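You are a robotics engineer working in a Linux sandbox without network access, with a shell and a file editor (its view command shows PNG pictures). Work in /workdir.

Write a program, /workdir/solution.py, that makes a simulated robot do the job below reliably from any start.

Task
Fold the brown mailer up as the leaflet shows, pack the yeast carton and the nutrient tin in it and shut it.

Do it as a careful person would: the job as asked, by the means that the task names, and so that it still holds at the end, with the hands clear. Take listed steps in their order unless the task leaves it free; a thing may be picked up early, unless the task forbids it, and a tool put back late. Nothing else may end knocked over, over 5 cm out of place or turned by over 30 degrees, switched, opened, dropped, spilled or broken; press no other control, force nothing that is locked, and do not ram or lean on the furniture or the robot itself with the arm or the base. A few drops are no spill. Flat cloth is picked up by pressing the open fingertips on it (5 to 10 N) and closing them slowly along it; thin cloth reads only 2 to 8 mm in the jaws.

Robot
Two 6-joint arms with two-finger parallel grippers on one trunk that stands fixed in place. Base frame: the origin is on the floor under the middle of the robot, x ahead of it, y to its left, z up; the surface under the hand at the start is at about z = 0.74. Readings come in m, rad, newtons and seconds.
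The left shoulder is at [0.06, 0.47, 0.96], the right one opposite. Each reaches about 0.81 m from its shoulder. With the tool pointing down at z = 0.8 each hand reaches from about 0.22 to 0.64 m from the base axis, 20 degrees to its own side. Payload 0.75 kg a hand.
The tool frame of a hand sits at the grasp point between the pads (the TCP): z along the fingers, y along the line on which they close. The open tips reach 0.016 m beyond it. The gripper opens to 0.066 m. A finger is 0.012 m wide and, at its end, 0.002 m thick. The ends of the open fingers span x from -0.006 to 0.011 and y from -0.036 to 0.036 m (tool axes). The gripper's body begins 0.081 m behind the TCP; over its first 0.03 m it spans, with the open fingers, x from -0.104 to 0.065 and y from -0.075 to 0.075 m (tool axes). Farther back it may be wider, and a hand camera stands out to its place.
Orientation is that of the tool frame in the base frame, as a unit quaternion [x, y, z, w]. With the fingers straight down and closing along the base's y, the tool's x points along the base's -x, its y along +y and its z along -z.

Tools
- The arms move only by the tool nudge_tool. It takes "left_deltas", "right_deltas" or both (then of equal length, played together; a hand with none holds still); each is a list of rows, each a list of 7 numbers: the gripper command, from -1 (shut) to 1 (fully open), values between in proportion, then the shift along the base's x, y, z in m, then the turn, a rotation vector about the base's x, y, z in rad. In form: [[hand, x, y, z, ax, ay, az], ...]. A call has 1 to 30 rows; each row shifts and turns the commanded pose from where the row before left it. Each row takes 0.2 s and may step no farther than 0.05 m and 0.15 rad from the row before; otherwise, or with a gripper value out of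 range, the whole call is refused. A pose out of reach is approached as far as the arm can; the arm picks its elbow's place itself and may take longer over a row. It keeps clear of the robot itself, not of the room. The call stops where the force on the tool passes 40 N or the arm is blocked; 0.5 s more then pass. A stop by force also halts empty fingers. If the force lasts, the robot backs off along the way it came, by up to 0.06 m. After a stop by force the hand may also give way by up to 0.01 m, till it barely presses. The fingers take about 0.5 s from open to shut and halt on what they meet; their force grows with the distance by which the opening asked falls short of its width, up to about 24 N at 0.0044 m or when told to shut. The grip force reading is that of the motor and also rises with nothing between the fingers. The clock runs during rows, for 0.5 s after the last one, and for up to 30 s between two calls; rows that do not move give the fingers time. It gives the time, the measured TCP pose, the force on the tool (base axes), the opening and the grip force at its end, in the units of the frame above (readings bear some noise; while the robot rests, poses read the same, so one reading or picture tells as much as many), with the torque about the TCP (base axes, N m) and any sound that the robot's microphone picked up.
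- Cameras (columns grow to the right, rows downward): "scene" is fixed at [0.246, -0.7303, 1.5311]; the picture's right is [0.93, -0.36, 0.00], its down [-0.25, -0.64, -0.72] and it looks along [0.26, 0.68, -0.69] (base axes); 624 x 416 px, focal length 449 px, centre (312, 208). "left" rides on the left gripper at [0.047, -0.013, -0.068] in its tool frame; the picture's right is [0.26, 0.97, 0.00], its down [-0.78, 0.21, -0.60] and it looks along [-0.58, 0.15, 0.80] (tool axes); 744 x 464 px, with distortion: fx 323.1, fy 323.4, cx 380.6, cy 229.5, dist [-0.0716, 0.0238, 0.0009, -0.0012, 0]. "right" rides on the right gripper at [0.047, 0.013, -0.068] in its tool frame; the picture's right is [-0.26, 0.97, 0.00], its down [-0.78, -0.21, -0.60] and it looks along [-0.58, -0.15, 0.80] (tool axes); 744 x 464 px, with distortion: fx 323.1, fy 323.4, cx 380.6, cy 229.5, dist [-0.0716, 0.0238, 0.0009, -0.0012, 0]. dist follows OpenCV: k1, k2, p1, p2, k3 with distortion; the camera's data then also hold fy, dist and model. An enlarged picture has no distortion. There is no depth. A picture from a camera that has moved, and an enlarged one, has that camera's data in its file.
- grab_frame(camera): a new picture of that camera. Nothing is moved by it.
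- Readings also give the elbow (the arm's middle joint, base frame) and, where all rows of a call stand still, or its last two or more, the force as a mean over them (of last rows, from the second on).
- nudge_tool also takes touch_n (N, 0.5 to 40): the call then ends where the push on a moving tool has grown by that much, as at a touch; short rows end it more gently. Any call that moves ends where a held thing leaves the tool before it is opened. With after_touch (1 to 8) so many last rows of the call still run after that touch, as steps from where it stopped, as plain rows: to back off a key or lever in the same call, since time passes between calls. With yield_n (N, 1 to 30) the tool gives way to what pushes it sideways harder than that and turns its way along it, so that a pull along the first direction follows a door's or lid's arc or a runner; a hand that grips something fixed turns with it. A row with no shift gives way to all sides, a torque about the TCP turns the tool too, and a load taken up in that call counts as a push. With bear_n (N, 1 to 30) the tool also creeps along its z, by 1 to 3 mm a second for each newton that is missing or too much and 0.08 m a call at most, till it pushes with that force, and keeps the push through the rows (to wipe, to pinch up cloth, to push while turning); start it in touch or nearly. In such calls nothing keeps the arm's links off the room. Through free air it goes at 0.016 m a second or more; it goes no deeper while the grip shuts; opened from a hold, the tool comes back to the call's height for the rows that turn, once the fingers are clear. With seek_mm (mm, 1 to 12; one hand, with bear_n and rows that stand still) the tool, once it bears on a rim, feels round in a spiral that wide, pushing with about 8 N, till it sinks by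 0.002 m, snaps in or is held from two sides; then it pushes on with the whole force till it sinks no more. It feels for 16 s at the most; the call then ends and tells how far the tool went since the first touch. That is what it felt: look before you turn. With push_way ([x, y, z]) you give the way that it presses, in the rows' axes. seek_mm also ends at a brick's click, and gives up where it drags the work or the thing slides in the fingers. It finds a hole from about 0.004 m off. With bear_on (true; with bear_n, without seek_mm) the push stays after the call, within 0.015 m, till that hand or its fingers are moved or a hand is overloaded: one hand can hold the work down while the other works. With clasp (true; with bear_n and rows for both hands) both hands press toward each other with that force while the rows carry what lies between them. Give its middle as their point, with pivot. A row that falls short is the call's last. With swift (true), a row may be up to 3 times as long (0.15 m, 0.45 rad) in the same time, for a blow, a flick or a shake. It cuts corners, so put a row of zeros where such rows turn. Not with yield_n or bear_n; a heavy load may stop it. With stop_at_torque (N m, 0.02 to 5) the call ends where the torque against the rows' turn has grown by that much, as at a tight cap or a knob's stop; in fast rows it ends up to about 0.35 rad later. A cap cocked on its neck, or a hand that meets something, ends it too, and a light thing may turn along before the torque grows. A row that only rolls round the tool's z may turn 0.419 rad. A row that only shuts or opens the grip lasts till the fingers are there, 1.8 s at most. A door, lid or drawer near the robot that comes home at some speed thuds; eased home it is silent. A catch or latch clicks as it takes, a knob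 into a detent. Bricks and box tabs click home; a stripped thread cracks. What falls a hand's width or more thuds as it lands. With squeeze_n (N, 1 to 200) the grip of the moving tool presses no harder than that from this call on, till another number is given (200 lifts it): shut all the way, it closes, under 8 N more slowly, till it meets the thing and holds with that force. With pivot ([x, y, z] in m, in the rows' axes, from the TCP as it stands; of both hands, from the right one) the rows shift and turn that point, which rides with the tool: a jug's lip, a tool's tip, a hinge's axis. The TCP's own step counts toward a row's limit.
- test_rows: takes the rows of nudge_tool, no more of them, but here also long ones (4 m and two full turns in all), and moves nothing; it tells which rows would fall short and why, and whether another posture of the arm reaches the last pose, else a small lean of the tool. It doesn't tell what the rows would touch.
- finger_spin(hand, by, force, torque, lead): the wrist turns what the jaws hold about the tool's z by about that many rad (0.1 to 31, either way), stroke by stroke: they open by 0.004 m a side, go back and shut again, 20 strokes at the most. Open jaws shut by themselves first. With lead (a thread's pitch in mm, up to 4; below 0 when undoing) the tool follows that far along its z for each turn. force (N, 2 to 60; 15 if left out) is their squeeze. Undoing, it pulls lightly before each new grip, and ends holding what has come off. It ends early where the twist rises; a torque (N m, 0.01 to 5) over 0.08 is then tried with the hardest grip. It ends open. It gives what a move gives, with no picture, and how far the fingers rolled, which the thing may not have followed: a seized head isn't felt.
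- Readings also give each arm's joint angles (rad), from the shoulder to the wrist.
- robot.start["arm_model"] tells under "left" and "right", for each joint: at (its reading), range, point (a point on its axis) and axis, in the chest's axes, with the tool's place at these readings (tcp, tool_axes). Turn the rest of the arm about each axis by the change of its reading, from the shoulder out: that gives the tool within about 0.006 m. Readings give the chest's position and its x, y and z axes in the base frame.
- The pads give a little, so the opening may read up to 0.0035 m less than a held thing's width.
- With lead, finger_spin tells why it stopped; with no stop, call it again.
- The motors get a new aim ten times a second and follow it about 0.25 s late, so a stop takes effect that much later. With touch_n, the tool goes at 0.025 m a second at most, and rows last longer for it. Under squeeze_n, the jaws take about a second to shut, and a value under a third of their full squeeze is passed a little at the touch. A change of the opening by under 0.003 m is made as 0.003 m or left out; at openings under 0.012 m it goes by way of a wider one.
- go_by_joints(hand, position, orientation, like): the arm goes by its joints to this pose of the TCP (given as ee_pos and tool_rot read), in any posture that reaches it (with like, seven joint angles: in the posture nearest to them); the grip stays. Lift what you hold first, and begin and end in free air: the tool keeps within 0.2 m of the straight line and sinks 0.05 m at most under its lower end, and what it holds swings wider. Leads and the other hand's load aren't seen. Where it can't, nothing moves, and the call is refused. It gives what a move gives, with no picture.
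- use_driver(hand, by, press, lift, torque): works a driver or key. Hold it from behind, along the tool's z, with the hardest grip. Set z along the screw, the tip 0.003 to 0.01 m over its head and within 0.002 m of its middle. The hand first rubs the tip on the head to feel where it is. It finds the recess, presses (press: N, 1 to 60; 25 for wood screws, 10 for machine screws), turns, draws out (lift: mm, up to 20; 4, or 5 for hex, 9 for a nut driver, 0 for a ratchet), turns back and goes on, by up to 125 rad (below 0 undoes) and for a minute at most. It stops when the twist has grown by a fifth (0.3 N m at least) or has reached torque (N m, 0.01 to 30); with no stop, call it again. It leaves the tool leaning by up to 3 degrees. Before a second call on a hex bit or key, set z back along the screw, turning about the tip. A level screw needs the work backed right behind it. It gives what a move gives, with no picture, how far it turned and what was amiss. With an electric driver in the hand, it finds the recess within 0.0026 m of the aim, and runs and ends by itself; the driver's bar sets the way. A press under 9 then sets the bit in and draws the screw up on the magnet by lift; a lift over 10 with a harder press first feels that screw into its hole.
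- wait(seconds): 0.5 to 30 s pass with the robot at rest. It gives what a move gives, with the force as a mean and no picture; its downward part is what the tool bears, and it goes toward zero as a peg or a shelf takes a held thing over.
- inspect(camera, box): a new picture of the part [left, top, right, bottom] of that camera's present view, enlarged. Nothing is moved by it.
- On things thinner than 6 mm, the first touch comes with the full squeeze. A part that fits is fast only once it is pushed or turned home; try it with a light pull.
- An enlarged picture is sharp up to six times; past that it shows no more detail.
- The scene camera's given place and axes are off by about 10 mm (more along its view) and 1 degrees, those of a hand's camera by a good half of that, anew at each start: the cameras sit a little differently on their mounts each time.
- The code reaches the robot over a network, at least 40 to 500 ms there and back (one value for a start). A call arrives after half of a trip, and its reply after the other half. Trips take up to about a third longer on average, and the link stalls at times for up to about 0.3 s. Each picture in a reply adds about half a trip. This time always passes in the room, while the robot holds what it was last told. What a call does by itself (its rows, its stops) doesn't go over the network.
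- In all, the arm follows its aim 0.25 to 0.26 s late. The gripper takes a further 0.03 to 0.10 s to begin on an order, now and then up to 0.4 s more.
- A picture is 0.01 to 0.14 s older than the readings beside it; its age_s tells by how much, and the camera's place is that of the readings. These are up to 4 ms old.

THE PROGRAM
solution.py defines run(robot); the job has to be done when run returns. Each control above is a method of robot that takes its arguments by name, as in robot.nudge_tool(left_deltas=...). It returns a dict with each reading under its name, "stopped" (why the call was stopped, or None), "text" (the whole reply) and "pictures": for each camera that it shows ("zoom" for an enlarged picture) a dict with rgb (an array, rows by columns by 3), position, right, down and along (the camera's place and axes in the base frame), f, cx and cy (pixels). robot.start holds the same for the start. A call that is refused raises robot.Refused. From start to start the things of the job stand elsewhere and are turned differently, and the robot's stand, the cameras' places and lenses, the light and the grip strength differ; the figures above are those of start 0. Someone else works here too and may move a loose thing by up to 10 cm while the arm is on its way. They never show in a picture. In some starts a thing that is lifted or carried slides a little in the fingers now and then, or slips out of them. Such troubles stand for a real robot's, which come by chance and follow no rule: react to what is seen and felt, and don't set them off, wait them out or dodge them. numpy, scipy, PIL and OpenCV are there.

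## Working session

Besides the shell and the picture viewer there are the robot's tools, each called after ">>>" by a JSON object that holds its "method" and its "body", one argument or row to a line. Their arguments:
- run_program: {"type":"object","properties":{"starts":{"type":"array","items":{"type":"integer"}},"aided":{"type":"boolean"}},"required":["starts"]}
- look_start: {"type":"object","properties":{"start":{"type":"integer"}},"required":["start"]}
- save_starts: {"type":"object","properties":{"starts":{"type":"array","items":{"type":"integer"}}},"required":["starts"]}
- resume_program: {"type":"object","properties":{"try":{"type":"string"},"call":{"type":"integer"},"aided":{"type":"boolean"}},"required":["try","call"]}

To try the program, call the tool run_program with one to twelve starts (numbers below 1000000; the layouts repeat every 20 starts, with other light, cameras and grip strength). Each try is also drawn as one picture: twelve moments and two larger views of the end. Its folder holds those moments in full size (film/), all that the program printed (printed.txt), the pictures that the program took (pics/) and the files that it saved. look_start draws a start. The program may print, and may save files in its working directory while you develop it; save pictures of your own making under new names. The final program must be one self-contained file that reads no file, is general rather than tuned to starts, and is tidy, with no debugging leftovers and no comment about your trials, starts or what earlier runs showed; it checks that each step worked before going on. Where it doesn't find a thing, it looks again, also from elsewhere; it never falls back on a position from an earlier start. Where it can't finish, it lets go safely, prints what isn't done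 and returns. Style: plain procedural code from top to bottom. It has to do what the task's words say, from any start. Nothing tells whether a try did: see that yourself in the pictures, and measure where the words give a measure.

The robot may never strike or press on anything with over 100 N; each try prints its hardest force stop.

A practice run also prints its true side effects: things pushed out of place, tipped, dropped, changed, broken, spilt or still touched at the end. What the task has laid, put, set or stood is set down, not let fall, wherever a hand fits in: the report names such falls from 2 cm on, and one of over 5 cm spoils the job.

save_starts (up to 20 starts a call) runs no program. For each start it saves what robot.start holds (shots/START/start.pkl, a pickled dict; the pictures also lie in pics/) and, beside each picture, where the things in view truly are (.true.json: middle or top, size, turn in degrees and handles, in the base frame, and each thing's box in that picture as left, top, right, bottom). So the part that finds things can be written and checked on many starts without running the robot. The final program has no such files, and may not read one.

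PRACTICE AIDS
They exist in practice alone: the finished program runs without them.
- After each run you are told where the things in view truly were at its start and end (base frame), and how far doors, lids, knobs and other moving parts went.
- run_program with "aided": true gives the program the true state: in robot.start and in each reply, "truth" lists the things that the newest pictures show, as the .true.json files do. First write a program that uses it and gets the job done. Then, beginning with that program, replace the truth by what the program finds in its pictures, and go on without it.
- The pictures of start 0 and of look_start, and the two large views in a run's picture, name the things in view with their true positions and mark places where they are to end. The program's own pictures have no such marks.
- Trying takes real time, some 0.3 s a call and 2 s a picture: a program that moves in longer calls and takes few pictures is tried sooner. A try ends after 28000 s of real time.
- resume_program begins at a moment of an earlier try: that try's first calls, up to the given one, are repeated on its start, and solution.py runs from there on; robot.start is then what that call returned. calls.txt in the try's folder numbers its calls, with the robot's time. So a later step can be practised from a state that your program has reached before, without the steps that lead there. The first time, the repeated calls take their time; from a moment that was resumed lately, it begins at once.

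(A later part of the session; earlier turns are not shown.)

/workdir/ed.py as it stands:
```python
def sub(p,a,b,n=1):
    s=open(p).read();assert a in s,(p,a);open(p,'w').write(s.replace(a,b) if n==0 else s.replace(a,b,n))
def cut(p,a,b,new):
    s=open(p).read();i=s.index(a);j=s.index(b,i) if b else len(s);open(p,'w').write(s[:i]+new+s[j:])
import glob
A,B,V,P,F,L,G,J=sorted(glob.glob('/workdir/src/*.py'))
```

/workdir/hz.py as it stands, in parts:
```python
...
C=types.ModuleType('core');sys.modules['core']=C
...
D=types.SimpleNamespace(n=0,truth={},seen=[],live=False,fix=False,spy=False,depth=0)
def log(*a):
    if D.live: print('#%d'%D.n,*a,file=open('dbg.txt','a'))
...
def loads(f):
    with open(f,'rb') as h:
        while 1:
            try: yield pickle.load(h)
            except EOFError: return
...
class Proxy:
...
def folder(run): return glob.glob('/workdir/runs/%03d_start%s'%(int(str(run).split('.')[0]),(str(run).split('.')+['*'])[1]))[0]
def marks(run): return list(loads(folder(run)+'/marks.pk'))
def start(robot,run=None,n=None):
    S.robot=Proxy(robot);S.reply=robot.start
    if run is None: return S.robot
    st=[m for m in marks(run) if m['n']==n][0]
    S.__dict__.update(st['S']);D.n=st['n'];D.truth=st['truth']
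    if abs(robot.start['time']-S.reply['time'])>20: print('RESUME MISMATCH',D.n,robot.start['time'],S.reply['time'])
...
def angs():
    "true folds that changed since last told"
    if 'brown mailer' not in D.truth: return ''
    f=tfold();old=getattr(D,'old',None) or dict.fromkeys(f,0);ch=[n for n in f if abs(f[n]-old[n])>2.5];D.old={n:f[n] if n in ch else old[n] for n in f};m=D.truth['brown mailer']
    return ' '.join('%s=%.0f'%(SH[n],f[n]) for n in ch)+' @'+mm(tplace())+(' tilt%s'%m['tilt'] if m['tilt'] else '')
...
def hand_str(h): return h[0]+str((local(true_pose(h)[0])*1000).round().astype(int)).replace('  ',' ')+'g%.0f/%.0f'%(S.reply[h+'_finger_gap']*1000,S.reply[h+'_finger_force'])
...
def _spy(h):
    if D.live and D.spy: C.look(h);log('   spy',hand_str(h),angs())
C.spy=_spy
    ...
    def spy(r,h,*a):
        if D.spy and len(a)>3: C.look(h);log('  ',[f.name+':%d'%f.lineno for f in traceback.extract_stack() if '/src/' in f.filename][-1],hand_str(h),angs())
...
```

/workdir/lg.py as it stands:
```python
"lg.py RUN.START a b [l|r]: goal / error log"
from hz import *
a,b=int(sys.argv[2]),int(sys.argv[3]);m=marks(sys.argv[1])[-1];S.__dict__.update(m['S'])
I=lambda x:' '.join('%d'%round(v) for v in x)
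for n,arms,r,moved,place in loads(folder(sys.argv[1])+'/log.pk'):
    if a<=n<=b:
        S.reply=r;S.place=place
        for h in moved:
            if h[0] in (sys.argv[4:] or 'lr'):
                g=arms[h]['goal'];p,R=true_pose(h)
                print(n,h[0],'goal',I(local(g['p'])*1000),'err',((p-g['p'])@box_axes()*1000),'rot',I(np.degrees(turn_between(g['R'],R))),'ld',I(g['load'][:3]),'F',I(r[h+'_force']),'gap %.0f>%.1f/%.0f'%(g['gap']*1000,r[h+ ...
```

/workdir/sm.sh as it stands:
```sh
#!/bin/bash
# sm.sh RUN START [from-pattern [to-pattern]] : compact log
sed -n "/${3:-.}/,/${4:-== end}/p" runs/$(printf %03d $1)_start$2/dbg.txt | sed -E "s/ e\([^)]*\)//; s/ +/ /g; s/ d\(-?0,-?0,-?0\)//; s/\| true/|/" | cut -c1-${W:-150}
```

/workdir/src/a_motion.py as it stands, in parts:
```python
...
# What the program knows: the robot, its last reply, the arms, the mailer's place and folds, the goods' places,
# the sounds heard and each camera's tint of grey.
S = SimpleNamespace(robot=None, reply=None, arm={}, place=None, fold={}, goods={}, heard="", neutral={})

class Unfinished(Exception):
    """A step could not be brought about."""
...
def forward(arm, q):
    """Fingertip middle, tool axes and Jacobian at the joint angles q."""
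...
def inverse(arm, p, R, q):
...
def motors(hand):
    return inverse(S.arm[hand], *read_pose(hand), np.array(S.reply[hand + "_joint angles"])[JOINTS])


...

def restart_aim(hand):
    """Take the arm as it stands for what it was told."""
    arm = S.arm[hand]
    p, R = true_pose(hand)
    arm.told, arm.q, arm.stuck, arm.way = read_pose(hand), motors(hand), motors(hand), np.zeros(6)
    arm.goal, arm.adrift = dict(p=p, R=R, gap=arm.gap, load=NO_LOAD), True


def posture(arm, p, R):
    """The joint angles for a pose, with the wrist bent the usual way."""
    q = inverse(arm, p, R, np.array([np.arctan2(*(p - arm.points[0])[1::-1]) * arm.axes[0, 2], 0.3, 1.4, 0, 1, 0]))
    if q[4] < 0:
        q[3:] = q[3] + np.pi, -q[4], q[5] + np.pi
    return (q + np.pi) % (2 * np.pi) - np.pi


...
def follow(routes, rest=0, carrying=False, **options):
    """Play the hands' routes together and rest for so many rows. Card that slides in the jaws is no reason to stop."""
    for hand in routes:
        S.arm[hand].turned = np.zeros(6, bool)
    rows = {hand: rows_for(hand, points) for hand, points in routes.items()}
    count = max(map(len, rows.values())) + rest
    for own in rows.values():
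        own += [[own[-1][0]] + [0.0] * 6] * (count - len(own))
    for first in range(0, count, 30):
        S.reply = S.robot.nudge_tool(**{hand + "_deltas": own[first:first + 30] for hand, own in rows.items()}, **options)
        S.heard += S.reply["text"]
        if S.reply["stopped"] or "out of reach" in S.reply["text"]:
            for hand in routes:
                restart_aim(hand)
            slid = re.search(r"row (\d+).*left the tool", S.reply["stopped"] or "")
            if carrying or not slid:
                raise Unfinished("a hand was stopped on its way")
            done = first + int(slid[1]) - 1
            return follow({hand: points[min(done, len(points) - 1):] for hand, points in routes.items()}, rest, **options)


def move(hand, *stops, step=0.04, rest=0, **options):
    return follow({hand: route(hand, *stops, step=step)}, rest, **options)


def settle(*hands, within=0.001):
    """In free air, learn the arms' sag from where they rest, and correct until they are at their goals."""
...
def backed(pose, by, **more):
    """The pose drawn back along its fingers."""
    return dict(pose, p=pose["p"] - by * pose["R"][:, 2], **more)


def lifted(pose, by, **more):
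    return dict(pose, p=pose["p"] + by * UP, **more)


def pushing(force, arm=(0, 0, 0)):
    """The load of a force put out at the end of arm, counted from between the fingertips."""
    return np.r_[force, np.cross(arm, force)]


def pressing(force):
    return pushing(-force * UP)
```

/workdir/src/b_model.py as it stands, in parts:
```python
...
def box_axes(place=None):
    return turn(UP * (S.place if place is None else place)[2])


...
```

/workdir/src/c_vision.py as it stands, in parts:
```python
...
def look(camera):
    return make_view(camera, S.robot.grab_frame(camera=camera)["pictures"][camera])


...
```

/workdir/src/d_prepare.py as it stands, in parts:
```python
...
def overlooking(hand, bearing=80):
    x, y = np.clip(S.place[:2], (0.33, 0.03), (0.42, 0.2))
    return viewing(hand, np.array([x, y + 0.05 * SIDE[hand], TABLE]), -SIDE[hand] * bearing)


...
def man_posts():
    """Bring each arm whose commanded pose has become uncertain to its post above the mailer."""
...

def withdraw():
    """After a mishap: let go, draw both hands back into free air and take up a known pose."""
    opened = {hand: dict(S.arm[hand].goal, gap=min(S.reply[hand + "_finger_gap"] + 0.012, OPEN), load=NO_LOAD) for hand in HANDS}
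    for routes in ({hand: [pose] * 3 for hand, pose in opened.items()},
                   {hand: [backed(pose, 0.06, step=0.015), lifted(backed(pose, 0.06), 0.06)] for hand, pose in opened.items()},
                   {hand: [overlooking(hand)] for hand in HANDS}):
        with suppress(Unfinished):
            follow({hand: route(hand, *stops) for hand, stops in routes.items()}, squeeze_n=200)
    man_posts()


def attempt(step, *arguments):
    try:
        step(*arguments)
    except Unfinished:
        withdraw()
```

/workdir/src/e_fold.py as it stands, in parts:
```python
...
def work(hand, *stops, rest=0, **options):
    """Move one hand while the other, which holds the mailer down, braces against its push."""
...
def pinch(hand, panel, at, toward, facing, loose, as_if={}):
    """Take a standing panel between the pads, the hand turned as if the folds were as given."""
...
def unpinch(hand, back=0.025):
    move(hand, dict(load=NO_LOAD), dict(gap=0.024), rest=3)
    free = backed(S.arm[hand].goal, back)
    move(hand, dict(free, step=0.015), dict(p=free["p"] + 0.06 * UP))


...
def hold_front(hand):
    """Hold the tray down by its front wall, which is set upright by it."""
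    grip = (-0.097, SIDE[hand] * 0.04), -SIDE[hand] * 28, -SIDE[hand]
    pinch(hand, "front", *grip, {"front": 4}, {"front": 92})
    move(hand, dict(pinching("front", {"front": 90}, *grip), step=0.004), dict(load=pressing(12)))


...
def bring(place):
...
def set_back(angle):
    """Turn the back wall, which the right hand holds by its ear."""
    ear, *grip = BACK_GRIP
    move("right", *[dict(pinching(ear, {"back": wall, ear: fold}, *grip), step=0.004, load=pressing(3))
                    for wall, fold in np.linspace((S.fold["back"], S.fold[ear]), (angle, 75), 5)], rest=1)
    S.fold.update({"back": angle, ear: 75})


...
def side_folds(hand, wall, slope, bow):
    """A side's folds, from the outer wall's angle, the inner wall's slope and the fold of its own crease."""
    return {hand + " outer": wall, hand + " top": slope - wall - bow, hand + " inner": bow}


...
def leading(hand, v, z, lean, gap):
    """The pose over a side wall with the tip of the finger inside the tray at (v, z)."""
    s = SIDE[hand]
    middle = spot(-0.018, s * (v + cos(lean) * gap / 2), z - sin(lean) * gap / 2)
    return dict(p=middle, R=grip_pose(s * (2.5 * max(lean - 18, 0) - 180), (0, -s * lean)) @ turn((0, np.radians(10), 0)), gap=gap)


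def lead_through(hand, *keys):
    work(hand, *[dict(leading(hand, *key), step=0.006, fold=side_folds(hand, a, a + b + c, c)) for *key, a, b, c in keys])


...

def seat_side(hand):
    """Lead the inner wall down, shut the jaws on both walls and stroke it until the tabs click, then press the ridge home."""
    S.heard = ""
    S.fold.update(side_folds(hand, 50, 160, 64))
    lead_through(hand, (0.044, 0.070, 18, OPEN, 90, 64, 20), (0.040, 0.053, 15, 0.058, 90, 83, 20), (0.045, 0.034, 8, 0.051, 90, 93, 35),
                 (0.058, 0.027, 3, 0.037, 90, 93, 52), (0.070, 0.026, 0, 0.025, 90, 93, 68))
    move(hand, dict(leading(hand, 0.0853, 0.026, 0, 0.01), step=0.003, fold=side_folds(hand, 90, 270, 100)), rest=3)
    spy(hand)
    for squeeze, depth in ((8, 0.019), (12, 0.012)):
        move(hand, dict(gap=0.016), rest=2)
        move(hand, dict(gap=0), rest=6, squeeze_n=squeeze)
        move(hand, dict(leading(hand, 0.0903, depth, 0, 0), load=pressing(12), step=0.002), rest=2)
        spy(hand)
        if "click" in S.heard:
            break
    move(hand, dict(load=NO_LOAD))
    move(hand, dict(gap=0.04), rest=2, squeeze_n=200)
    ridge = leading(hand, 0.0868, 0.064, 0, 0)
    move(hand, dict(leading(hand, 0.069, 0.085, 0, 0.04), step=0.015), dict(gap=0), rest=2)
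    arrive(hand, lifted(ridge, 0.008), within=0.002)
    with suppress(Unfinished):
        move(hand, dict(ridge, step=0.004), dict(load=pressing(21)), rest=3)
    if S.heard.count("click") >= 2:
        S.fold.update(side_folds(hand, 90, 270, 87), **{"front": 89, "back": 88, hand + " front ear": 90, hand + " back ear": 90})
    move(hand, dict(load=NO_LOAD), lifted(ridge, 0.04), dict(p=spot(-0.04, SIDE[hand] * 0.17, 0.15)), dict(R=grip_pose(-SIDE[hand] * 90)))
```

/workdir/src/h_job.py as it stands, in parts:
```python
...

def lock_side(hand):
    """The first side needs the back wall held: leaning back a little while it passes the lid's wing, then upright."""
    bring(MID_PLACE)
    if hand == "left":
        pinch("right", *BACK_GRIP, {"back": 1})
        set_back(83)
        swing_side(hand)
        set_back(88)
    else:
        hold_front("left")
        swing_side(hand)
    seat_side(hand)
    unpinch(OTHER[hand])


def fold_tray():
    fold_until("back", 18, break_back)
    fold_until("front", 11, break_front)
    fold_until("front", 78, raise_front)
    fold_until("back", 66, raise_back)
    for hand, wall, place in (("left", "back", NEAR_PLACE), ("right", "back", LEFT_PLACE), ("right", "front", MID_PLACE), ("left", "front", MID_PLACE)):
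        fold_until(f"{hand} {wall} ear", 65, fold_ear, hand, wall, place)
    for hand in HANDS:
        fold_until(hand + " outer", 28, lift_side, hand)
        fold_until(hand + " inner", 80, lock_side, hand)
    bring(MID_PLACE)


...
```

```bash
cd /workdir
cat > /tmp/e.py <<'E'
from ed import *
cut(F,'''    lead_through(hand, (0.044, 0.070''','''    move(hand, dict(gap=0.04), rest=2''','''    lead_through(hand, (0.044, 0.070, 18, OPEN, 90, 64, 20), (0.040, 0.053, 15, 0.058, 90, 83, 20), (0.045, 0.032, 8, 0.051, 90, 93, 35),
                 (0.056, 0.020, 3, 0.042, 90, 93, 52), (0.066, 0.014, 0, 0.033, 90, 93, 68))
    settle(hand, within=0.003)
    move(hand, dict(leading(hand, 0.085, 0.017, 0, 0.01), gap=0.004, step=0.004, fold=side_folds(hand, 90, 270, 100)), rest=3)
    spy(hand)
    for squeeze in (10, 14, 7):
        move(hand, dict(gap=0.016), dict(leading(hand, 0.0903, 0.018, 0, 0), gap=0.016), rest=2)
        move(hand, dict(gap=0), rest=6, squeeze_n=squeeze)
        move(hand, dict(leading(hand, 0.0903, 0.011, 0, 0), load=pressing(12), step=0.002), {}, {}, dict(load=NO_LOAD))
        spy(hand)
        if "click" in S.heard:
            break
''')
sub(J,'set_back(83)','set_back(84)');sub(J,'set_back(88)','set_back(91)')
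sub(F,'step=0.004, load=pressing(3))','step=0.004, load=pressing(5))')
sub(A,'''    for hand in routes:
        S.arm[hand].turned = np.zeros(6, bool)
    rows =''','''    S.busy = next(iter(routes))
    for hand in routes:
        S.arm[hand].turned = np.zeros(6, bool)
    rows =''')
sub(A,'neutral={})','neutral={}, busy=None)')
sub(A,"# the sounds heard and each camera's tint of grey.","# the sounds heard, each camera's tint of grey and the hand that is at work.")
cut(P,'def withdraw','def attempt','''def withdraw():
    """After a mishap: let go and draw back into free air, first the hand at work, then the one that holds the mailer down."""
    for hand in (S.busy, OTHER[S.busy]):
        opened = dict(S.arm[hand].goal, gap=min(S.reply[hand + "_finger_gap"] + 0.02, OPEN), load=NO_LOAD)
        free = backed(opened, np.clip(TABLE + 0.2 - opened["p"][2], 0.03, 0.07), step=0.015)
        for stops in ([dict(load=NO_LOAD)], [opened] * 3, [free, lifted(free, 0.05), overlooking(hand)]):
            with suppress(Unfinished):
                move(hand, *stops, squeeze_n=200 if stops[0] is free else None)
    man_posts()


''')
sub(P,'''        for stops in ([dict(load=NO_LOAD)], [opened] * 3, [free, lifted(free, 0.05), overlooking(hand)]):
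            with suppress(Unfinished):
                move(hand, *stops, squeeze_n=200 if stops[0] is free else None)
''','''        with suppress(Unfinished):
            move(hand, dict(load=NO_LOAD), opened, rest=3)
        for stop in (free, lifted(free, 0.05), overlooking(hand)):
            with suppress(Unfinished):
                move(hand, stop, squeeze_n=200)
''')
E
python3 - < /tmp/e.py
```

```text
(no output)
```

>>> {"method": "resume_program", "body": {
  "try": "runs/057_start28",
  "call": 368,
  "aided": true
}}

```text
start 28: the program ran to its end; ended at 1064 s after 181 calls; force stops 0; side effects: none; picture: runs/059_start28/film.png
truly, at the start (base frame, m): brown mailer middle [0.305, -0.081, 0.741], turned -76.0 degrees; yeast carton middle [0.403, 0.32, 0.749], turned -151.0 degrees; brown mailer inside top [0.309, -0.08, 0.743], turned -76.0 degrees; nutrient tin middle [0.398, -0.376, 0.749], turned -137.0 degrees; brown mailer left back ear middle [0.364, 0.055, 0.741], turned to 0.0 degrees (shut 90.0, open 0.0); brown mailer left outer wall middle [0.274, 0.039, 0.741], turned to 0.0 degrees (shut 90.0, open 0.0); brown mailer left wall top middle [0.266, 0.072, 0.741], turned to 0.0 degrees (shut 90.0, open 0.0); brown mailer left inner wall middle [0.257, 0.104, 0.741], turned to 0.0 degrees (shut 90.0, open 0.0); brown mailer left lid wing middle [0.457, 0.066, 0.741], turned to 0.0 degrees (shut 90.0, open 0.0); brown mailer back wall middle [0.394, -0.059, 0.741], turned to -0.0 degrees (shut 90.0, open 0.0); brown mailer lid middle [0.482, -0.036, 0.741], turned to -0.0 degrees (shut 90.0, open 0.0); brown mailer right outer wall middle [0.336, -0.201, 0.741], turned to 0.0 degrees (shut 90.0, open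 0.0); brown mailer right wall top middle [0.344, -0.234, 0.741], turned to 0.0 degrees (shut 90.0, open 0.0); brown mailer right front ear middle [0.246, -0.218, 0.741], turned to -0.0 degrees (shut 90.0, open 0.0); brown mailer front wall middle [0.216, -0.104, 0.741], turned to 0.0 degrees (shut 90.0, open 0.0); brown mailer right inner wall middle [0.352, -0.267, 0.741], turned to 0.0 degrees (shut 90.0, open 0.0)
truly, at the end (base frame, m): brown mailer middle [0.361, 0.094, 0.741], turned -90.0 degrees; yeast carton middle [0.374, 0.456, 0.749], turned 90.0 degrees; brown mailer inside top [0.365, 0.094, 0.743], turned -90.0 degrees; nutrient tin middle [0.398, -0.376, 0.749], turned -137.0 degrees; brown mailer right lid wing middle [0.424, -0.01, 0.864], turned to -0.0 degrees (shut 90.0, open 0.0); brown mailer left lid wing middle [0.423, 0.199, 0.864], turned to 1.3 degrees (shut 90.0, open 0.0); brown mailer right wall top middle [0.361, 0.004, 0.802], turned to 94.1 degrees (shut 90.0, open 0.0); brown mailer left wall top middle [0.361, 0.184, 0.803], turned to 81.6 degrees (shut 90.0, open 0.0); brown mailer tuck flap middle [0.424, 0.094, 0.949], turned to 0.0 degrees (shut 90.0, open 0.0); brown mailer right outer wall middle [0.361, 0.001, 0.772], turned to 89.6 degrees (shut 90.0, open 0.0); brown mailer right front ear middle [0.327, 0.004, 0.771], turned to 89.5 degrees (shut 90.0, open 0.0); brown mailer right inner wall middle [0.361, 0.008, 0.772], turned to 85.3 degrees (shut 90.0, open 0.0); brown mailer left outer wall middle [0.361, 0.188, 0.772], turned to 89.6 degrees (shut 90.0, open 0.0); brown mailer left front ear middle [0.327, 0.184, 0.771], turned to 89.5 degrees (shut 90.0, open 0.0); brown mailer left inner wall middle [0.361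, 0.181, 0.773], turned to 97.7 degrees (shut 90.0, open 0.0); brown mailer right back ear middle [0.395, 0.004, 0.771], turned to 89.5 degrees (shut 90.0, open 0.0)
truly, parts that move: brown mailer left back ear turns from 90 (shut) to 0 (open) degrees: 0 at the start, 0 to 90 on the way, 89.5 at the end; brown mailer left outer wall turns from 90 (shut) to 0 (open) degrees: 0 at the start, 0 to 90.4 on the way, 89.6 at the end; brown mailer left wall top turns from 90 (shut) to 0 (open) degrees: 0 at the start, 0 to 98.7 on the way, 81.6 at the end; brown mailer left inner wall turns from 90 (shut) to 0 (open) degrees: 0 at the start, 0 to 111.3 on the way, 97.7 at the end; brown mailer left lid wing turns from 90 (shut) to 0 (open) degrees: 0 at the start, 0 to 1.3 on the way, 1.3 at the end; brown mailer back wall turns from 90 (shut) to 0 (open) degrees: -0 at the start, -0 to 91.9 on the way, 89.3 at the end; brown mailer lid turns from 90 (shut) to 0 (open) degrees: -0 at the start, -0 to 0.2 on the way, 0.2 at the end; brown mailer right outer wall turns from 90 (shut) to 0 (open) degrees: 0 at the start, 0 to 90.4 on the way, 89.6 at the end
```

```bash
cd /workdir; ./sm.sh 59 28 | grep -v 'pry_side:\|raise_side:'
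```

```text
#368 == lock_side left t=721
#370 glance B=68 n169/0.78 d(-0,1,0) | F=86 B=67 lfe=86 lbe=84 lo=38 lt=18 li=5 rfe=85 rbe=84 @(361,93,1)
#377 set_back:233 r[ 26 -100 39]g2/33 B=84 rbe=75 @(361,93,1)
#380 lead_through:342 l[-18 85 78]g66/0 lfe=90 lbe=90 lo=90 lt=48 li=14 @(361,93,1)
#382 set_back:233 r[ 21 -101 34]g2/33 @(361,93,1)
#382 == seat left t=751
#384 lead_through:342 l[-20 81 14]g33/0 lt=99 li=60 @(361,93,1)
#386 spy l[-18 90 17]g8/21 lt=69 li=111 @(362,93,0)
#390 seat_side:374 l[-17 91 14]g9/14 @(362,95,0)
#391 spy l[-17 91 14]g9/14 @(362,95,0)
#395 seat_side:374 l[-19 93 14]g8/22 @(361,96,-1)
#396 spy l[-19 93 14]g8/22 @(361,96,-1)
#400 seat_side:374 l[-20 94 6]g9/5 rbe=72 @(361,97,-1)
#401 spy l[-20 94 6]g9/5 @(361,97,-1)
#407 seat_side:386 l[-40 172 150]g0/23 B=92 lo=54 lt=45 li=66 @(363,98,-2)
#415 EXAM lo=51 lt=47 F=75 B=79 Lid=-1 n647/0.83 | B=78 lfe=84 lbe=84 lo=51 rfe=82 @(363,98,-2)
#415 MISS lfe=74(84)
#415 == lock_side left t=805
#417 glance B=79 n170/0.78 d(0,1,0) | @(363,98,-2)
#424 set_back:233 r[ 25 -100 39]g2/33 B=83 rbe=75 @(363,98,-2)
#429 set_back:233 r[ 21 -101 34]g2/33 lfe=87 lbe=89 lo=76 lt=51 @(363,98,-2)
#429 == seat left t=834
#431 lead_through:342 l[-20 83 13]g33/0 lo=88 lt=72 li=90 @(363,98,-2)
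#433 spy l[-18 89 15]g8/20 lt=69 li=111 @(365,98,-3) tilt1
#437 seat_side:374 l[-17 91 14]g8/21 @(365,100,-3)
#438 spy l[-17 91 14]g8/21 @(365,100,-3)
#442 seat_side:374 l[-19 93 14]g8/23 lt=72 li=109 rbe=73 @(365,101,-4)
#443 spy l[-19 93 14]g8/23 @(365,101,-4)
#447 seat_side:374 l[-20 93 12]g9/17 lt=74 li=106 @(365,101,-4)
#448 spy l[-20 93 12]g9/17 @(365,101,-4)
#452 TXT heard: click, click
#454 seat_side:386 l[-39 172 151]g0/26 B=91 lt=82 li=98 @(364,103,-4) tilt1
#459 EXAM lo=88 lt=93 F=89 B=88 Lid=4 n667/0.73 | rfe=79 @(363,103,-5)
#459 MISS lt=93(82) li=87(98)
#459 == lift_side right t=885
#461 glance F=89 n32/0.94 | @(363,103,-5)
#471 EXAM F=89 B=88 Lid=4 n511/0.61 | F=90 @(366,92,0)
#471 MISS lt=93(82) li=87(98)
#473 glance F=90 n31/0.97 | @(366,92,0)
#481 glance n74/0.73 d(1,2,1) | @(366,94,1)
#495 glance rt=15 n79/0.76 d(-1,3,-0) | ro=-0 rt=16 ri=5 @(365,95,1)
#512 EXAM ro=37 rt=23 F=89 B=88 Lid=-0 n670/0.79 | ro=38 @(364,95,1)
#512 MISS lt=93(82) li=87(98) rfe=74(85)
#512 == lock_side right t=989
#517 glance F=89 n31/0.97 | @(364,95,1)
#527 lead_through:342 r[-17 -84 79]g66/0 rfe=90 rbe=90 ro=90 rt=46 ri=15 @(363,95,1)
#527 == seat right t=1022
#529 lead_through:342 r[-15 -80 17]g33/0 rt=99 ri=57 @(363,96,1)
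#532 spy r[-17 -89 15]g8/24 rt=71 ri=109 @(363,96,1)
#535 TXT heard: click, click
#536 seat_side:374 r[-18 -89 8]g9/8 rt=81 ri=99 @(362,95,1)
#537 spy r[-18 -89 8]g9/8 @(362,95,1)
#544 seat_side:386 r[ -40 -170 149]g0/26 rt=94 ri=85 @(360,93,-1)
#549 EXAM ro=90 rt=89 F=89 B=88 Lid=2 n546/0.75 | @(361,94,0)
#549 MISS lt=93(82) li=87(98)
#549 == end t=1063
```

```bash
cd /workdir
cat > /tmp/e.py <<'E'
from ed import *
cut(F,'def seat_side','''    move(hand, dict(gap=0.04), rest=2''','''def lower_side(hand):
    """Lead the inner wall down into the tray, while the other finger goes down outside the outer wall."""
    S.fold.update(side_folds(hand, 50, 160, 64))
    lead_through(hand, (0.044, 0.070, 18, OPEN, 90, 64, 20), (0.040, 0.053, 15, 0.058, 90, 83, 20), (0.045, 0.032, 8, 0.051, 90, 93, 35),
                 (0.056, 0.020, 3, 0.042, 90, 93, 52), (0.066, 0.014, 0, 0.033, 90, 93, 68))
    settle(hand, within=0.003)


def seat_side(hand):
    """Close the jaws until the tabs stand over their slots, stroke the inner wall down until they click, and press the ridge home."""
    def jaws(z, gap, force=0):
        return dict(leading(hand, 0.0898, z, 0, 0), gap=gap, load=pushing(box_axes() @ (0, -2 * SIDE[hand], -force)), step=0.002)

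    S.heard = ""
    for gap, squeeze in ((0.0095, 10), (0.0085, 8), (0.0102, 13)):
        move(hand, dict(jaws(0.0175, gap), fold=side_folds(hand, 90, 270, 100)), rest=4)
        spy(hand)
        move(hand, jaws(0.013, gap), rest=3)
        spy(hand)
        move(hand, dict(gap=0), rest=6, squeeze_n=squeeze)
        move(hand, jaws(0.009, 0, 12), {}, {}, jaws(0.011, 0))
        spy(hand)
        if "click" in S.heard:
            break
        move(hand, dict(gap=0.018), {}, jaws(0.017, 0.018), rest=3, squeeze_n=200)
''')
sub(F,'''    move(hand, dict(gap=0.04), rest=2, squeeze_n=200)
    ridge''','''    move(hand, dict(gap=0.04, load=NO_LOAD), rest=2, squeeze_n=200)
    ridge''')
cut(J,'def lock_side','def fold_tray','''def lock_side(hand):
    """The first side needs the back wall held: leaning back while the side passes the lid's wing,
    upright while the ridge closes over the ear, and eased off the inner wall's edge while the tabs drop in."""
    bring(MID_PLACE)
    if hand == "left":
        pinch("right", *BACK_GRIP, {"back": 1})
    else:
        hold_front("left")
    for back, stage in ((84, swing_side), (90, lower_side), (85, seat_side)):
        if hand == "left":
            set_back(back)
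        stage(hand)
    unpinch(OTHER[hand])


''')
sub(F,'step=0.004, load=pressing(5))','step=0.004, load=pressing(4))')
sub('hz.py',"log('   spy',hand_str(h),angs())","C.look('scene');log('   spy',hand_str(h),angs())")
E
python3 - < /tmp/e.py; cat > solution.py <<'E'
import sys; sys.path.insert(0,'/workdir')
from hz import *
@guarded
def run(robot):
    D.spy=True
    start(robot,'57.28',368)
    C.lock_side('left')
E
```

```text
(no output)
```

>>> {"method": "resume_program", "body": {
  "try": "runs/057_start28",
  "call": 368,
  "aided": true
}}

```text
start 28: the program ran to its end; ended at 793 s after 42 calls; force stops 0; side effects: none; picture: runs/060_start28/film.png
truly, at the start (base frame, m): brown mailer middle [0.305, -0.081, 0.741], turned -76.0 degrees; yeast carton middle [0.403, 0.32, 0.749], turned -151.0 degrees; brown mailer inside top [0.309, -0.08, 0.743], turned -76.0 degrees; nutrient tin middle [0.398, -0.376, 0.749], turned -137.0 degrees; brown mailer left back ear middle [0.364, 0.055, 0.741], turned to 0.0 degrees (shut 90.0, open 0.0); brown mailer left outer wall middle [0.274, 0.039, 0.741], turned to 0.0 degrees (shut 90.0, open 0.0); brown mailer left wall top middle [0.266, 0.072, 0.741], turned to 0.0 degrees (shut 90.0, open 0.0); brown mailer left inner wall middle [0.257, 0.104, 0.741], turned to 0.0 degrees (shut 90.0, open 0.0); brown mailer left lid wing middle [0.457, 0.066, 0.741], turned to 0.0 degrees (shut 90.0, open 0.0); brown mailer back wall middle [0.394, -0.059, 0.741], turned to -0.0 degrees (shut 90.0, open 0.0); brown mailer lid middle [0.482, -0.036, 0.741], turned to -0.0 degrees (shut 90.0, open 0.0); brown mailer right outer wall middle [0.336, -0.201, 0.741], turned to 0.0 degrees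 (shut 90.0, open 0.0); brown mailer right wall top middle [0.344, -0.234, 0.741], turned to 0.0 degrees (shut 90.0, open 0.0); brown mailer right front ear middle [0.246, -0.218, 0.741], turned to -0.0 degrees (shut 90.0, open 0.0); brown mailer front wall middle [0.216, -0.104, 0.741], turned to 0.0 degrees (shut 90.0, open 0.0); brown mailer right inner wall middle [0.352, -0.267, 0.741], turned to 0.0 degrees (shut 90.0, open 0.0)
truly, at the end (base frame, m): brown mailer middle [0.364, 0.094, 0.742], turned -92.0 degrees; yeast carton middle [0.374, 0.456, 0.749], turned 90.0 degrees; brown mailer inside top [0.368, 0.094, 0.743], turned -92.0 degrees; nutrient tin middle [0.398, -0.376, 0.749], turned -137.0 degrees; brown mailer right lid wing middle [0.428, -0.013, 0.863], turned to -0.0 degrees (shut 90.0, open 0.0); brown mailer right back ear middle [0.398, -0.005, 0.772], turned to 72.6 degrees (shut 90.0, open 0.0); brown mailer right front ear middle [0.326, 0.003, 0.772], turned to 85.0 degrees (shut 90.0, open 0.0); brown mailer lid middle [0.431, 0.092, 0.862], turned to 0.2 degrees (shut 90.0, open 0.0); brown mailer tuck flap middle [0.435, 0.092, 0.949], turned to 0.0 degrees (shut 90.0, open 0.0); brown mailer left wall top middle [0.367, 0.184, 0.802], turned to 94.9 degrees (shut 90.0, open 0.0); brown mailer left lid wing middle [0.434, 0.197, 0.863], turned to 1.3 degrees (shut 90.0, open 0.0); brown mailer right outer wall middle [0.36, -0.03, 0.742], turned to 0.5 degrees (shut 90.0, open 0.0); brown mailer right wall top middle [0.359, -0.064, 0.742], turned to 0.5 degrees (shut 90.0, open 0.0); brown mailer left front ear middle [0.332, 0.185, 0.772], turned to 89.5 degrees (shut 90.0, open 0.0); brown mailer back wall middle [0.427, 0.092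, 0.772], turned to 87.2 degrees (shut 90.0, open 0.0); brown mailer left outer wall middle [0.367, 0.187, 0.772], turned to 89.6 degrees (shut 90.0, open 0.0)
truly, parts that move: brown mailer left back ear turns from 90 (shut) to 0 (open) degrees: 0 at the start, 0 to 89.8 on the way, 89.6 at the end; brown mailer left outer wall turns from 90 (shut) to 0 (open) degrees: 0 at the start, 0 to 90.3 on the way, 89.6 at the end; brown mailer left wall top turns from 90 (shut) to 0 (open) degrees: 0 at the start, 0 to 99 on the way, 94.9 at the end; brown mailer left inner wall turns from 90 (shut) to 0 (open) degrees: 0 at the start, 0 to 109.7 on the way, 85.4 at the end; brown mailer left lid wing turns from 90 (shut) to 0 (open) degrees: 0 at the start, 0 to 1.3 on the way, 1.3 at the end; brown mailer back wall turns from 90 (shut) to 0 (open) degrees: -0 at the start, -0 to 87.2 on the way, 87.2 at the end; brown mailer lid turns from 90 (shut) to 0 (open) degrees: -0 at the start, -0 to 0.2 on the way, 0.2 at the end; brown mailer right outer wall turns from 90 (shut) to 0 (open) degrees: 0 at the start, 0 to 0.7 on the way, 0.5 at the end
```

```bash
cd /workdir; ./sm.sh 60 28 | grep -v 'pry_side:\|raise_side:\|seat_side:'
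```

```text
#368 == lock_side left t=721
#370 glance B=68 n170/0.79 d(-0,1,0) | F=86 B=67 lfe=86 lbe=84 lo=38 lt=18 li=5 rfe=85 rbe=84 @(361,93,1)
#378 set_back:233 r[ 25 -102 36]g2/33 B=84 rbe=74 @(362,92,0)
#382 lead_through:342 l[-19 85 79]g66/0 lfe=90 lbe=90 lo=90 lt=48 li=14 @(361,92,1)
#384 set_back:233 r[ 21 -102 32]g2/33 @(361,92,0)
#386 lead_through:342 l[-19 83 14]g34/1 lt=99 li=60 @(361,94,-1)
#388 set_back:233 r[ 21 -101 35]g2/33 @(360,94,-1) tilt1
#388 == seat left t=759
#389 STOP stopped in row 9 (left hand): the held thing left the tool; the commanded pose is now the measured one
#392 spy l[-15 86 19]g11/4 B=86 lt=69 li=109 @(365,91,-1) tilt1
#395 spy l[-13 86 15]g11/3 @(367,90,-1)
#397 TXT heard: click, click
#400 spy l[-13 85 12]g9/12 @(367,89,-1)
#410 == end t=792
```

```bash
cd /workdir && cat > t14.py <<'E'
from hz import *
for run in '57.22 57.23 57.24 57.28 57.29 57.36'.split():
    S.__dict__.update(marks(run)[-1]['S'])
    for h in HANDS:
        X=[];Y=[];Q=[]
        for n,arms,r,moved,place in loads(folder(run)+'/log.pk'):
            if n>340 or r['stopped']: break
            S.reply=r;a=S.arm[h];q=motors(h);p,R,Jm=forward(a,q);F=np.array(r[h+'_force']);M=np.array(r[h+'_moment'])+np.cross(-R@TIP,F)
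            X.append(-Jm.T@np.r_[F,M]);Y.append(inverse(a,*arms[h]['told'],q)-q);Q.append(q)
        X,Y,Q=map(np.array,(X,Y,Q));ok=np.abs(Q[:,4])>0.3;X,Y=X[ok],Y[ok];o=[]
        for j in range(6):
            k,c=np.polyfit(X[:,j],Y[:,j],1);o.append('%.0f,%.0f~%.1f'%(1/k,c*1000,1000*np.std(Y[:,j]-k*X[:,j]-c)))
        print(run,h[0],*o)
E
python3 t14.py
```

```text
57.22 l 266,-1~3.7 189,-17~16.3 479,-5~5.8 411,2~6.9 1480,-1~5.9 -244,-5~9.0
57.22 r 303,1~3.4 194,-15~13.1 439,-9~5.3 72,2~6.0 985,2~5.7 32,-2~5.9
57.23 l 234,-1~4.2 178,-10~16.6 520,-6~5.9 115,1~7.1 2447,-5~6.5 17,-4~7.4
57.23 r 302,-2~3.2 201,-16~12.6 314,-12~7.9 127,-0~5.0 -8473,5~5.7 22,-2~5.5
57.24 l 193,-2~5.0 148,-22~16.6 477,-0~7.0 102,1~6.3 1546,-2~7.0 115,-5~8.0
57.24 r 272,-2~4.4 202,-20~12.6 518,0~7.1 119,3~6.5 951,-3~7.3 23,-5~7.9
57.28 l 260,-0~4.1 174,-13~16.5 396,-7~6.3 258,3~6.0 2922,-2~6.3 52,-2~7.3
57.28 r 385,0~4.5 200,-25~12.9 409,3~7.1 167,2~7.1 2015,-3~5.7 39,-4~6.8
57.29 l 223,1~4.1 169,-16~15.8 472,-3~4.9 192,3~6.2 852,-3~6.6 21,-5~9.7
57.29 r 401,1~3.5 206,-20~12.2 393,-4~5.7 151,-1~4.9 3061,1~6.1 31,-0~5.6
57.36 l 210,-3~4.6 181,-12~15.5 539,-4~6.1 310,2~5.8 1243,-3~5.8 13,-4~8.1
57.36 r 271,-3~3.0 204,-19~12.7 376,-7~6.9 88,1~5.0 3107,3~5.7 30,-3~6.9
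```

```bash
cd /workdir && sed -i "s/            S.reply=r;a=S.arm\[h\]/            if np.abs(arms[h]['goal']['load']).max()>0 or arms[h]['goal']['gap']<0.005: continue\n&/; s/57.22 57.23 57.24 57.28 57.29 57.36/57.22 57.23 57.28/" t14.py && cat >> t14.py <<'E'
im=np.full((300,1800,3),255,np.uint8)
for j in range(6):
    for x,y in zip(X[:,j]/np.abs(X[:,j]).max(),Y[:,j]): cv2.circle(im,(int(300*j+150+140*x),int(150-y*2800)),2,(0,0,200),-1)
    cv2.rectangle(im,(300*j,0),(300*j+300,150),0,1)
cv2.imwrite('v/s1.png',cv2.resize(im,None,fx=.7,fy=.7,interpolation=3));print(np.abs(X).max(0))
E
python3 t14.py
```

```text
57.22 l 936,-0~3.1 278,-20~16.4 492,-6~5.4 -693,2~5.6 -18548,-0~5.2 -25,-4~6.8
57.22 r -3492,-0~2.4 183,-16~14.8 427,-9~5.6 594,3~4.5 20847,-0~4.4 72,-4~5.3
57.23 l 469,-1~4.2 379,-13~17.0 542,-7~6.3 -263,3~5.8 -55117,-4~6.3 -36,-4~6.7
57.23 r 444,-3~2.9 242,-19~14.5 336,-13~8.9 665,2~3.9 -3306,4~5.9 34,-4~5.5
57.28 l 1412,-0~4.0 249,-14~15.5 389,-7~6.8 2195,3~5.4 -1974,-1~5.5 -97,-2~7.3
57.28 r -1177,0~4.8 180,-26~14.9 407,2~6.4 -80,3~5.8 -3091,-4~5.5 -35,-3~6.3
[1.9 3.9 5.3 0.5 3.7 0.1]
```

View /workdir/v/s1.png

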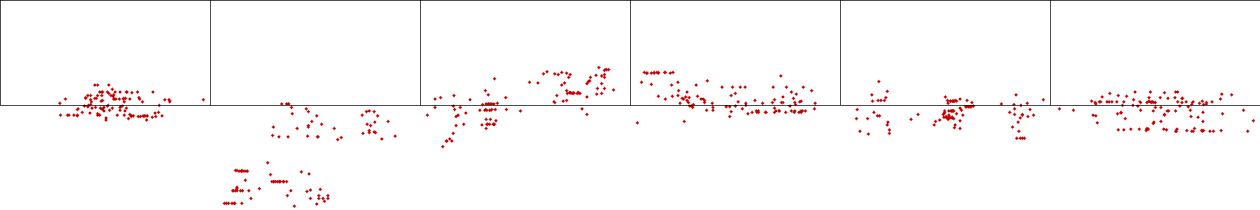

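```bash
cd /workdir && cat > /tmp/e.py <<'E'
from ed import *
cut(A,'def restart_aim','def posture','''def restart_aim(hand, row=NO_LOAD):
    """Take the arm as it stands for what it was told, less what it ran on along the row in which it was stopped."""
    arm, q = S.arm[hand], motors(hand)
    p, R, J = forward(arm, q + arm.offset)
    lag = np.clip(-1.25 * np.linalg.lstsq(J, row, rcond=0.02)[0], arm.sag - STICTION, arm.sag + STICTION)
    arm.told, arm.q, arm.stuck, arm.way = forward(arm, q + lag)[:2], q, q, np.zeros(6)
    arm.goal, arm.adrift = dict(p=p, R=R, gap=arm.gap, load=NO_LOAD), True


''')
cut(A,'''            for hand in routes:
                restart_aim(hand)
''','''            return follow({hand: points[min''','''            slid = re.search(r"row (\\d+).*left the tool", S.reply["stopped"] or "")
            done = first + int(slid[1]) - 1 if slid else count - 1
            for hand in routes:
                restart_aim(hand, rows[hand][done][1:])
            if carrying or not slid:
                raise Unfinished("a hand was stopped on its way")
''')
E
python3 - < /tmp/e.py; ./sm.sh 57 36 '== pack nutr' | grep -v 'good\|took'; python3 lg.py 57.25 108 113;  python3 lg.py 57.25 132 136; ./sm.sh 57 26 '== lift_side' 'UNFINI'
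```

```text
#599 == pack nutrient tin t=1175
#617 EXAM F=89 B=88 Lid=2 n601/0.86 | @(356,91,-1)
#629 WITHDRAW
#635 EXAM F=89 B=88 Lid=1 n573/0.81 | @(356,91,-1)
#659 EXAM F=89 B=88 Lid=1 n533/0.80 | @(355,89,0)
#662 == square_wing right t=1280
#669 glance Lid=2 n108/0.74 d(1,2,0) | @(355,89,0)
#673 fold_wing:9 r[ 19 -83 129]g2/26 Lid=5 rw=92 @(354,88,-1)
#676 fold_wing:19 r[ 55 -29 131]g40/0 Lid=-6 rw=156 @(355,88,-1)
#678 fold_wing:20 r[ 27 -73 126]g40/0 Lid=-1 rw=90 @(355,88,-1)
#683 EXAM rw=80 F=89 B=88 Lid=0 n519/0.80 | @(355,89,-1)
#683 == square_wing right t=1320
#694 glance Lid=0 n67/0.75 | @(355,88,-1)
#699 fold_wing:9 r[ 19 -81 128]g2/26 Lid=6 @(355,88,-1)
#702 fold_wing:19 r[ 57 -28 131]g40/0 Lid=-6 rw=159 @(355,88,-1)
#704 fold_wing:20 r[ 30 -74 127]g40/0 Lid=-1 rw=94 @(355,88,-1)
#709 EXAM rw=88 F=89 B=88 Lid=-0 n516/0.83 | @(355,88,-1)
#709 == square_wing left t=1367
#716 glance Lid=-0 n112/0.75 d(2,1,-1) | @(355,92,-1)
#722 fold_wing:9 l[ 19 82 129]g2/26 Lid=6 lw=92 @(355,92,-2)
#725 fold_wing:19 l[ 57 31 131]g40/0 Lid=-7 lw=156 @(355,92,-2)
#727 fold_wing:20 l[ 32 72 134]g40/0 Lid=-2 lw=90 @(355,92,-2)
#732 EXAM lw=87 F=89 B=88 Lid=0 n518/0.76 | @(354,90,-2)
#732 == square_tuck t=1411
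#740 glance Lid=0 n79/0.98 d(3,0,-0) | @(354,91,-2)
#748 crease_tuck:31 l[ 60 18 184]g2/26 Tk=88 @(354,92,-2)
#750 crease_tuck:32 l[ 58 18 192]g2/26 Tk=43 @(354,92,-2)
#756 EXAM Tk=38 F=89 B=88 Lid=1 n547/0.83 | @(354,91,-2)
#756 == lower_lid t=1455
#765 shut_lid:75 l[ -9 20 123]g47/3 Lid=37 Tk=114 @(354,93,-2)
#767 shut_lid:75 l[-19 19 109]g47/2 Lid=47 @(354,93,-2)
#769 shut_lid:75 l[-22 19 94]g47/2 Lid=57 Tk=117 @(354,93,-2)
#771 shut_lid:75 l[-26 19 83]g48/3 Lid=65 @(354,93,-2)
#774 shut_lid:77 l[-51 21 54]g65/1 Lid=91 Tk=88 @(351,92,-1)
#776 STOP stopped in row 9 (right hand): the held thing left the tool; the commanded pose is now the measured one
#777 posts
#782 EXAM Lid=89 F=89 B=88 n377/0.61 | @(353,89,-2)
#782 == end t=1505
108 l goal 200 96 11 err [ 0.4 -1.4  0.9] rot 0 0 0 ld 0 0 0 F -15 9 4 gap 66>66.0/0
109 l goal 200 96 11 err [-1.  -0.4 -0.5] rot 0 0 0 ld 0 0 0 F 6 -4 3 gap 66>66.0/0
110 l goal 199 96 5 err [0.4 0.1 0.4] rot 0 0 0 ld 0 0 -4 F -19 8 9 gap 66>66.0/0
111 l goal 199 96 5 err [ 0.7  1.  -0.6] rot 0 0 0 ld -4 -1 0 F -8 9 3 gap 30>55.8/3
111 r goal -1 10 5 err [0.4 1.4 0.6] rot 0 0 0 ld 3 1 -16 F 0 4 24 gap 66>66.0/0
112 l goal 175 96 93 err [-8.9 -7.2 -3.9] rot 0 1 -1 ld -4 -1 1 F 19 -11 -4 gap 30>42.2/0
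112 r goal -1 10 5 err [-0.2  1.4  0.6] rot 0 0 1 ld 3 1 -16 F 0 3 23 gap 66>66.0/0
132 l goal 200 96 20 err [-0.3  0.4 -2.7] rot 0 0 0 ld 0 0 0 F 7 -3 3 gap 66>65.6/0
133 l goal 200 96 20 err [ 0.1 -0.2  2.1] rot 0 0 0 ld 0 0 0 F 16 -8 -4 gap 66>65.6/0
134 l goal 200 96 20 err [-0.1 -0.9 -1. ] rot 0 0 0 ld 0 0 0 F 21 -12 -2 gap 66>65.6/0
135 l goal 198 95 6 err [ 0.3  0.7 -0. ] rot 0 0 0 ld 0 0 0 F 6 -1 4 gap 66>65.6/0
136 l goal 198 95 6 err [-0.2  1.  -1.2] rot 0 0 0 ld -4 -1 0 F -12 9 1 gap 30>55.8/0
136 r goal -2 10 5 err [1.3 0.2 0.6] rot 0 0 0 ld 3 1 -16 F 3 6 1 gap 66>65.8/0
#338 == lift_side left t=633
#340 glance F=83 n74/0.86 d(1,0,-0) | @(360,92,0)
#349 glance n98/1.00 d(-2,1,0) | F=90 @(358,92,0)
#354 pry_side:303 l[-34 183 46]g35/0 @(357,92,0)
#356 pry_side:303 l[-33 164 78]g35/0 @(357,92,0)
#361 glance lt=-5 n87/0.81 | @(357,92,0)
#361 UNFINISHED the side fell back flat lift_side:87 raise_side:317 l[-34 205 66]g66/0 r[-62 -42 34]g2/32
#367 == lift_side left t=689
#370 glance F=86 n74/0.84 d(1,1,-0) | @(358,91,1)
#375 glance n88/0.89 d(-1,0,0) | F=90 @(356,91,1)
#384 pry_side:303 l[-31 186 47]g48/2 lo=6 lt=13 li=13 @(356,89,1)
#386 pry_side:303 l[-31 164 79]g35/0 lo=24 lt=19 @(356,89,1)
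#391 glance lt=18 n80/0.75 d(-0,-1,0) | lo=8 lt=7 li=2 @(356,89,1)
#395 raise_side:327 l[-32 163 47]g16/1 lo=26 lt=16 li=10 @(356,89,1)
#398 raise_side:331 l[-34 111 100]g2/33 lo=73 lt=5 li=3 ro=4 @(355,95,1) tilt4
#400 raise_side:333 l[-34 148 83]g2/33 lo=42 lt=10 li=13 @(355,95,1) tilt4
#407 EXAM lo=36 lt=7 F=85 B=70 Lid=3 n792/0.91 | F=85 lo=35 li=10 ro=0 @(356,92,1)
#407 MISS rbe=67(82)
#407 == lock_side left t=767
#410 glance B=72 rbe=67 n159/0.82 | @(356,92,1)
#414 hold_back:232 r[ 24 -100 37]g2/33 B=92 rbe=69 @(378,101,-4) tilt4
#416 glance B=92 n324/0.77 d(21,6,-6) | lbe=88 @(379,98,-5) tilt1
#418 STOP stopped in row 20 (left hand): the force on the tool passed its limit at 40 N (the readings are from after the stop); the commanded pose is 
#418 UNFINISHED a hand was stopped on its way work:47 follow:198 l[-17 158 90]g63/1 r[ 18 -114 32]g2/33
```

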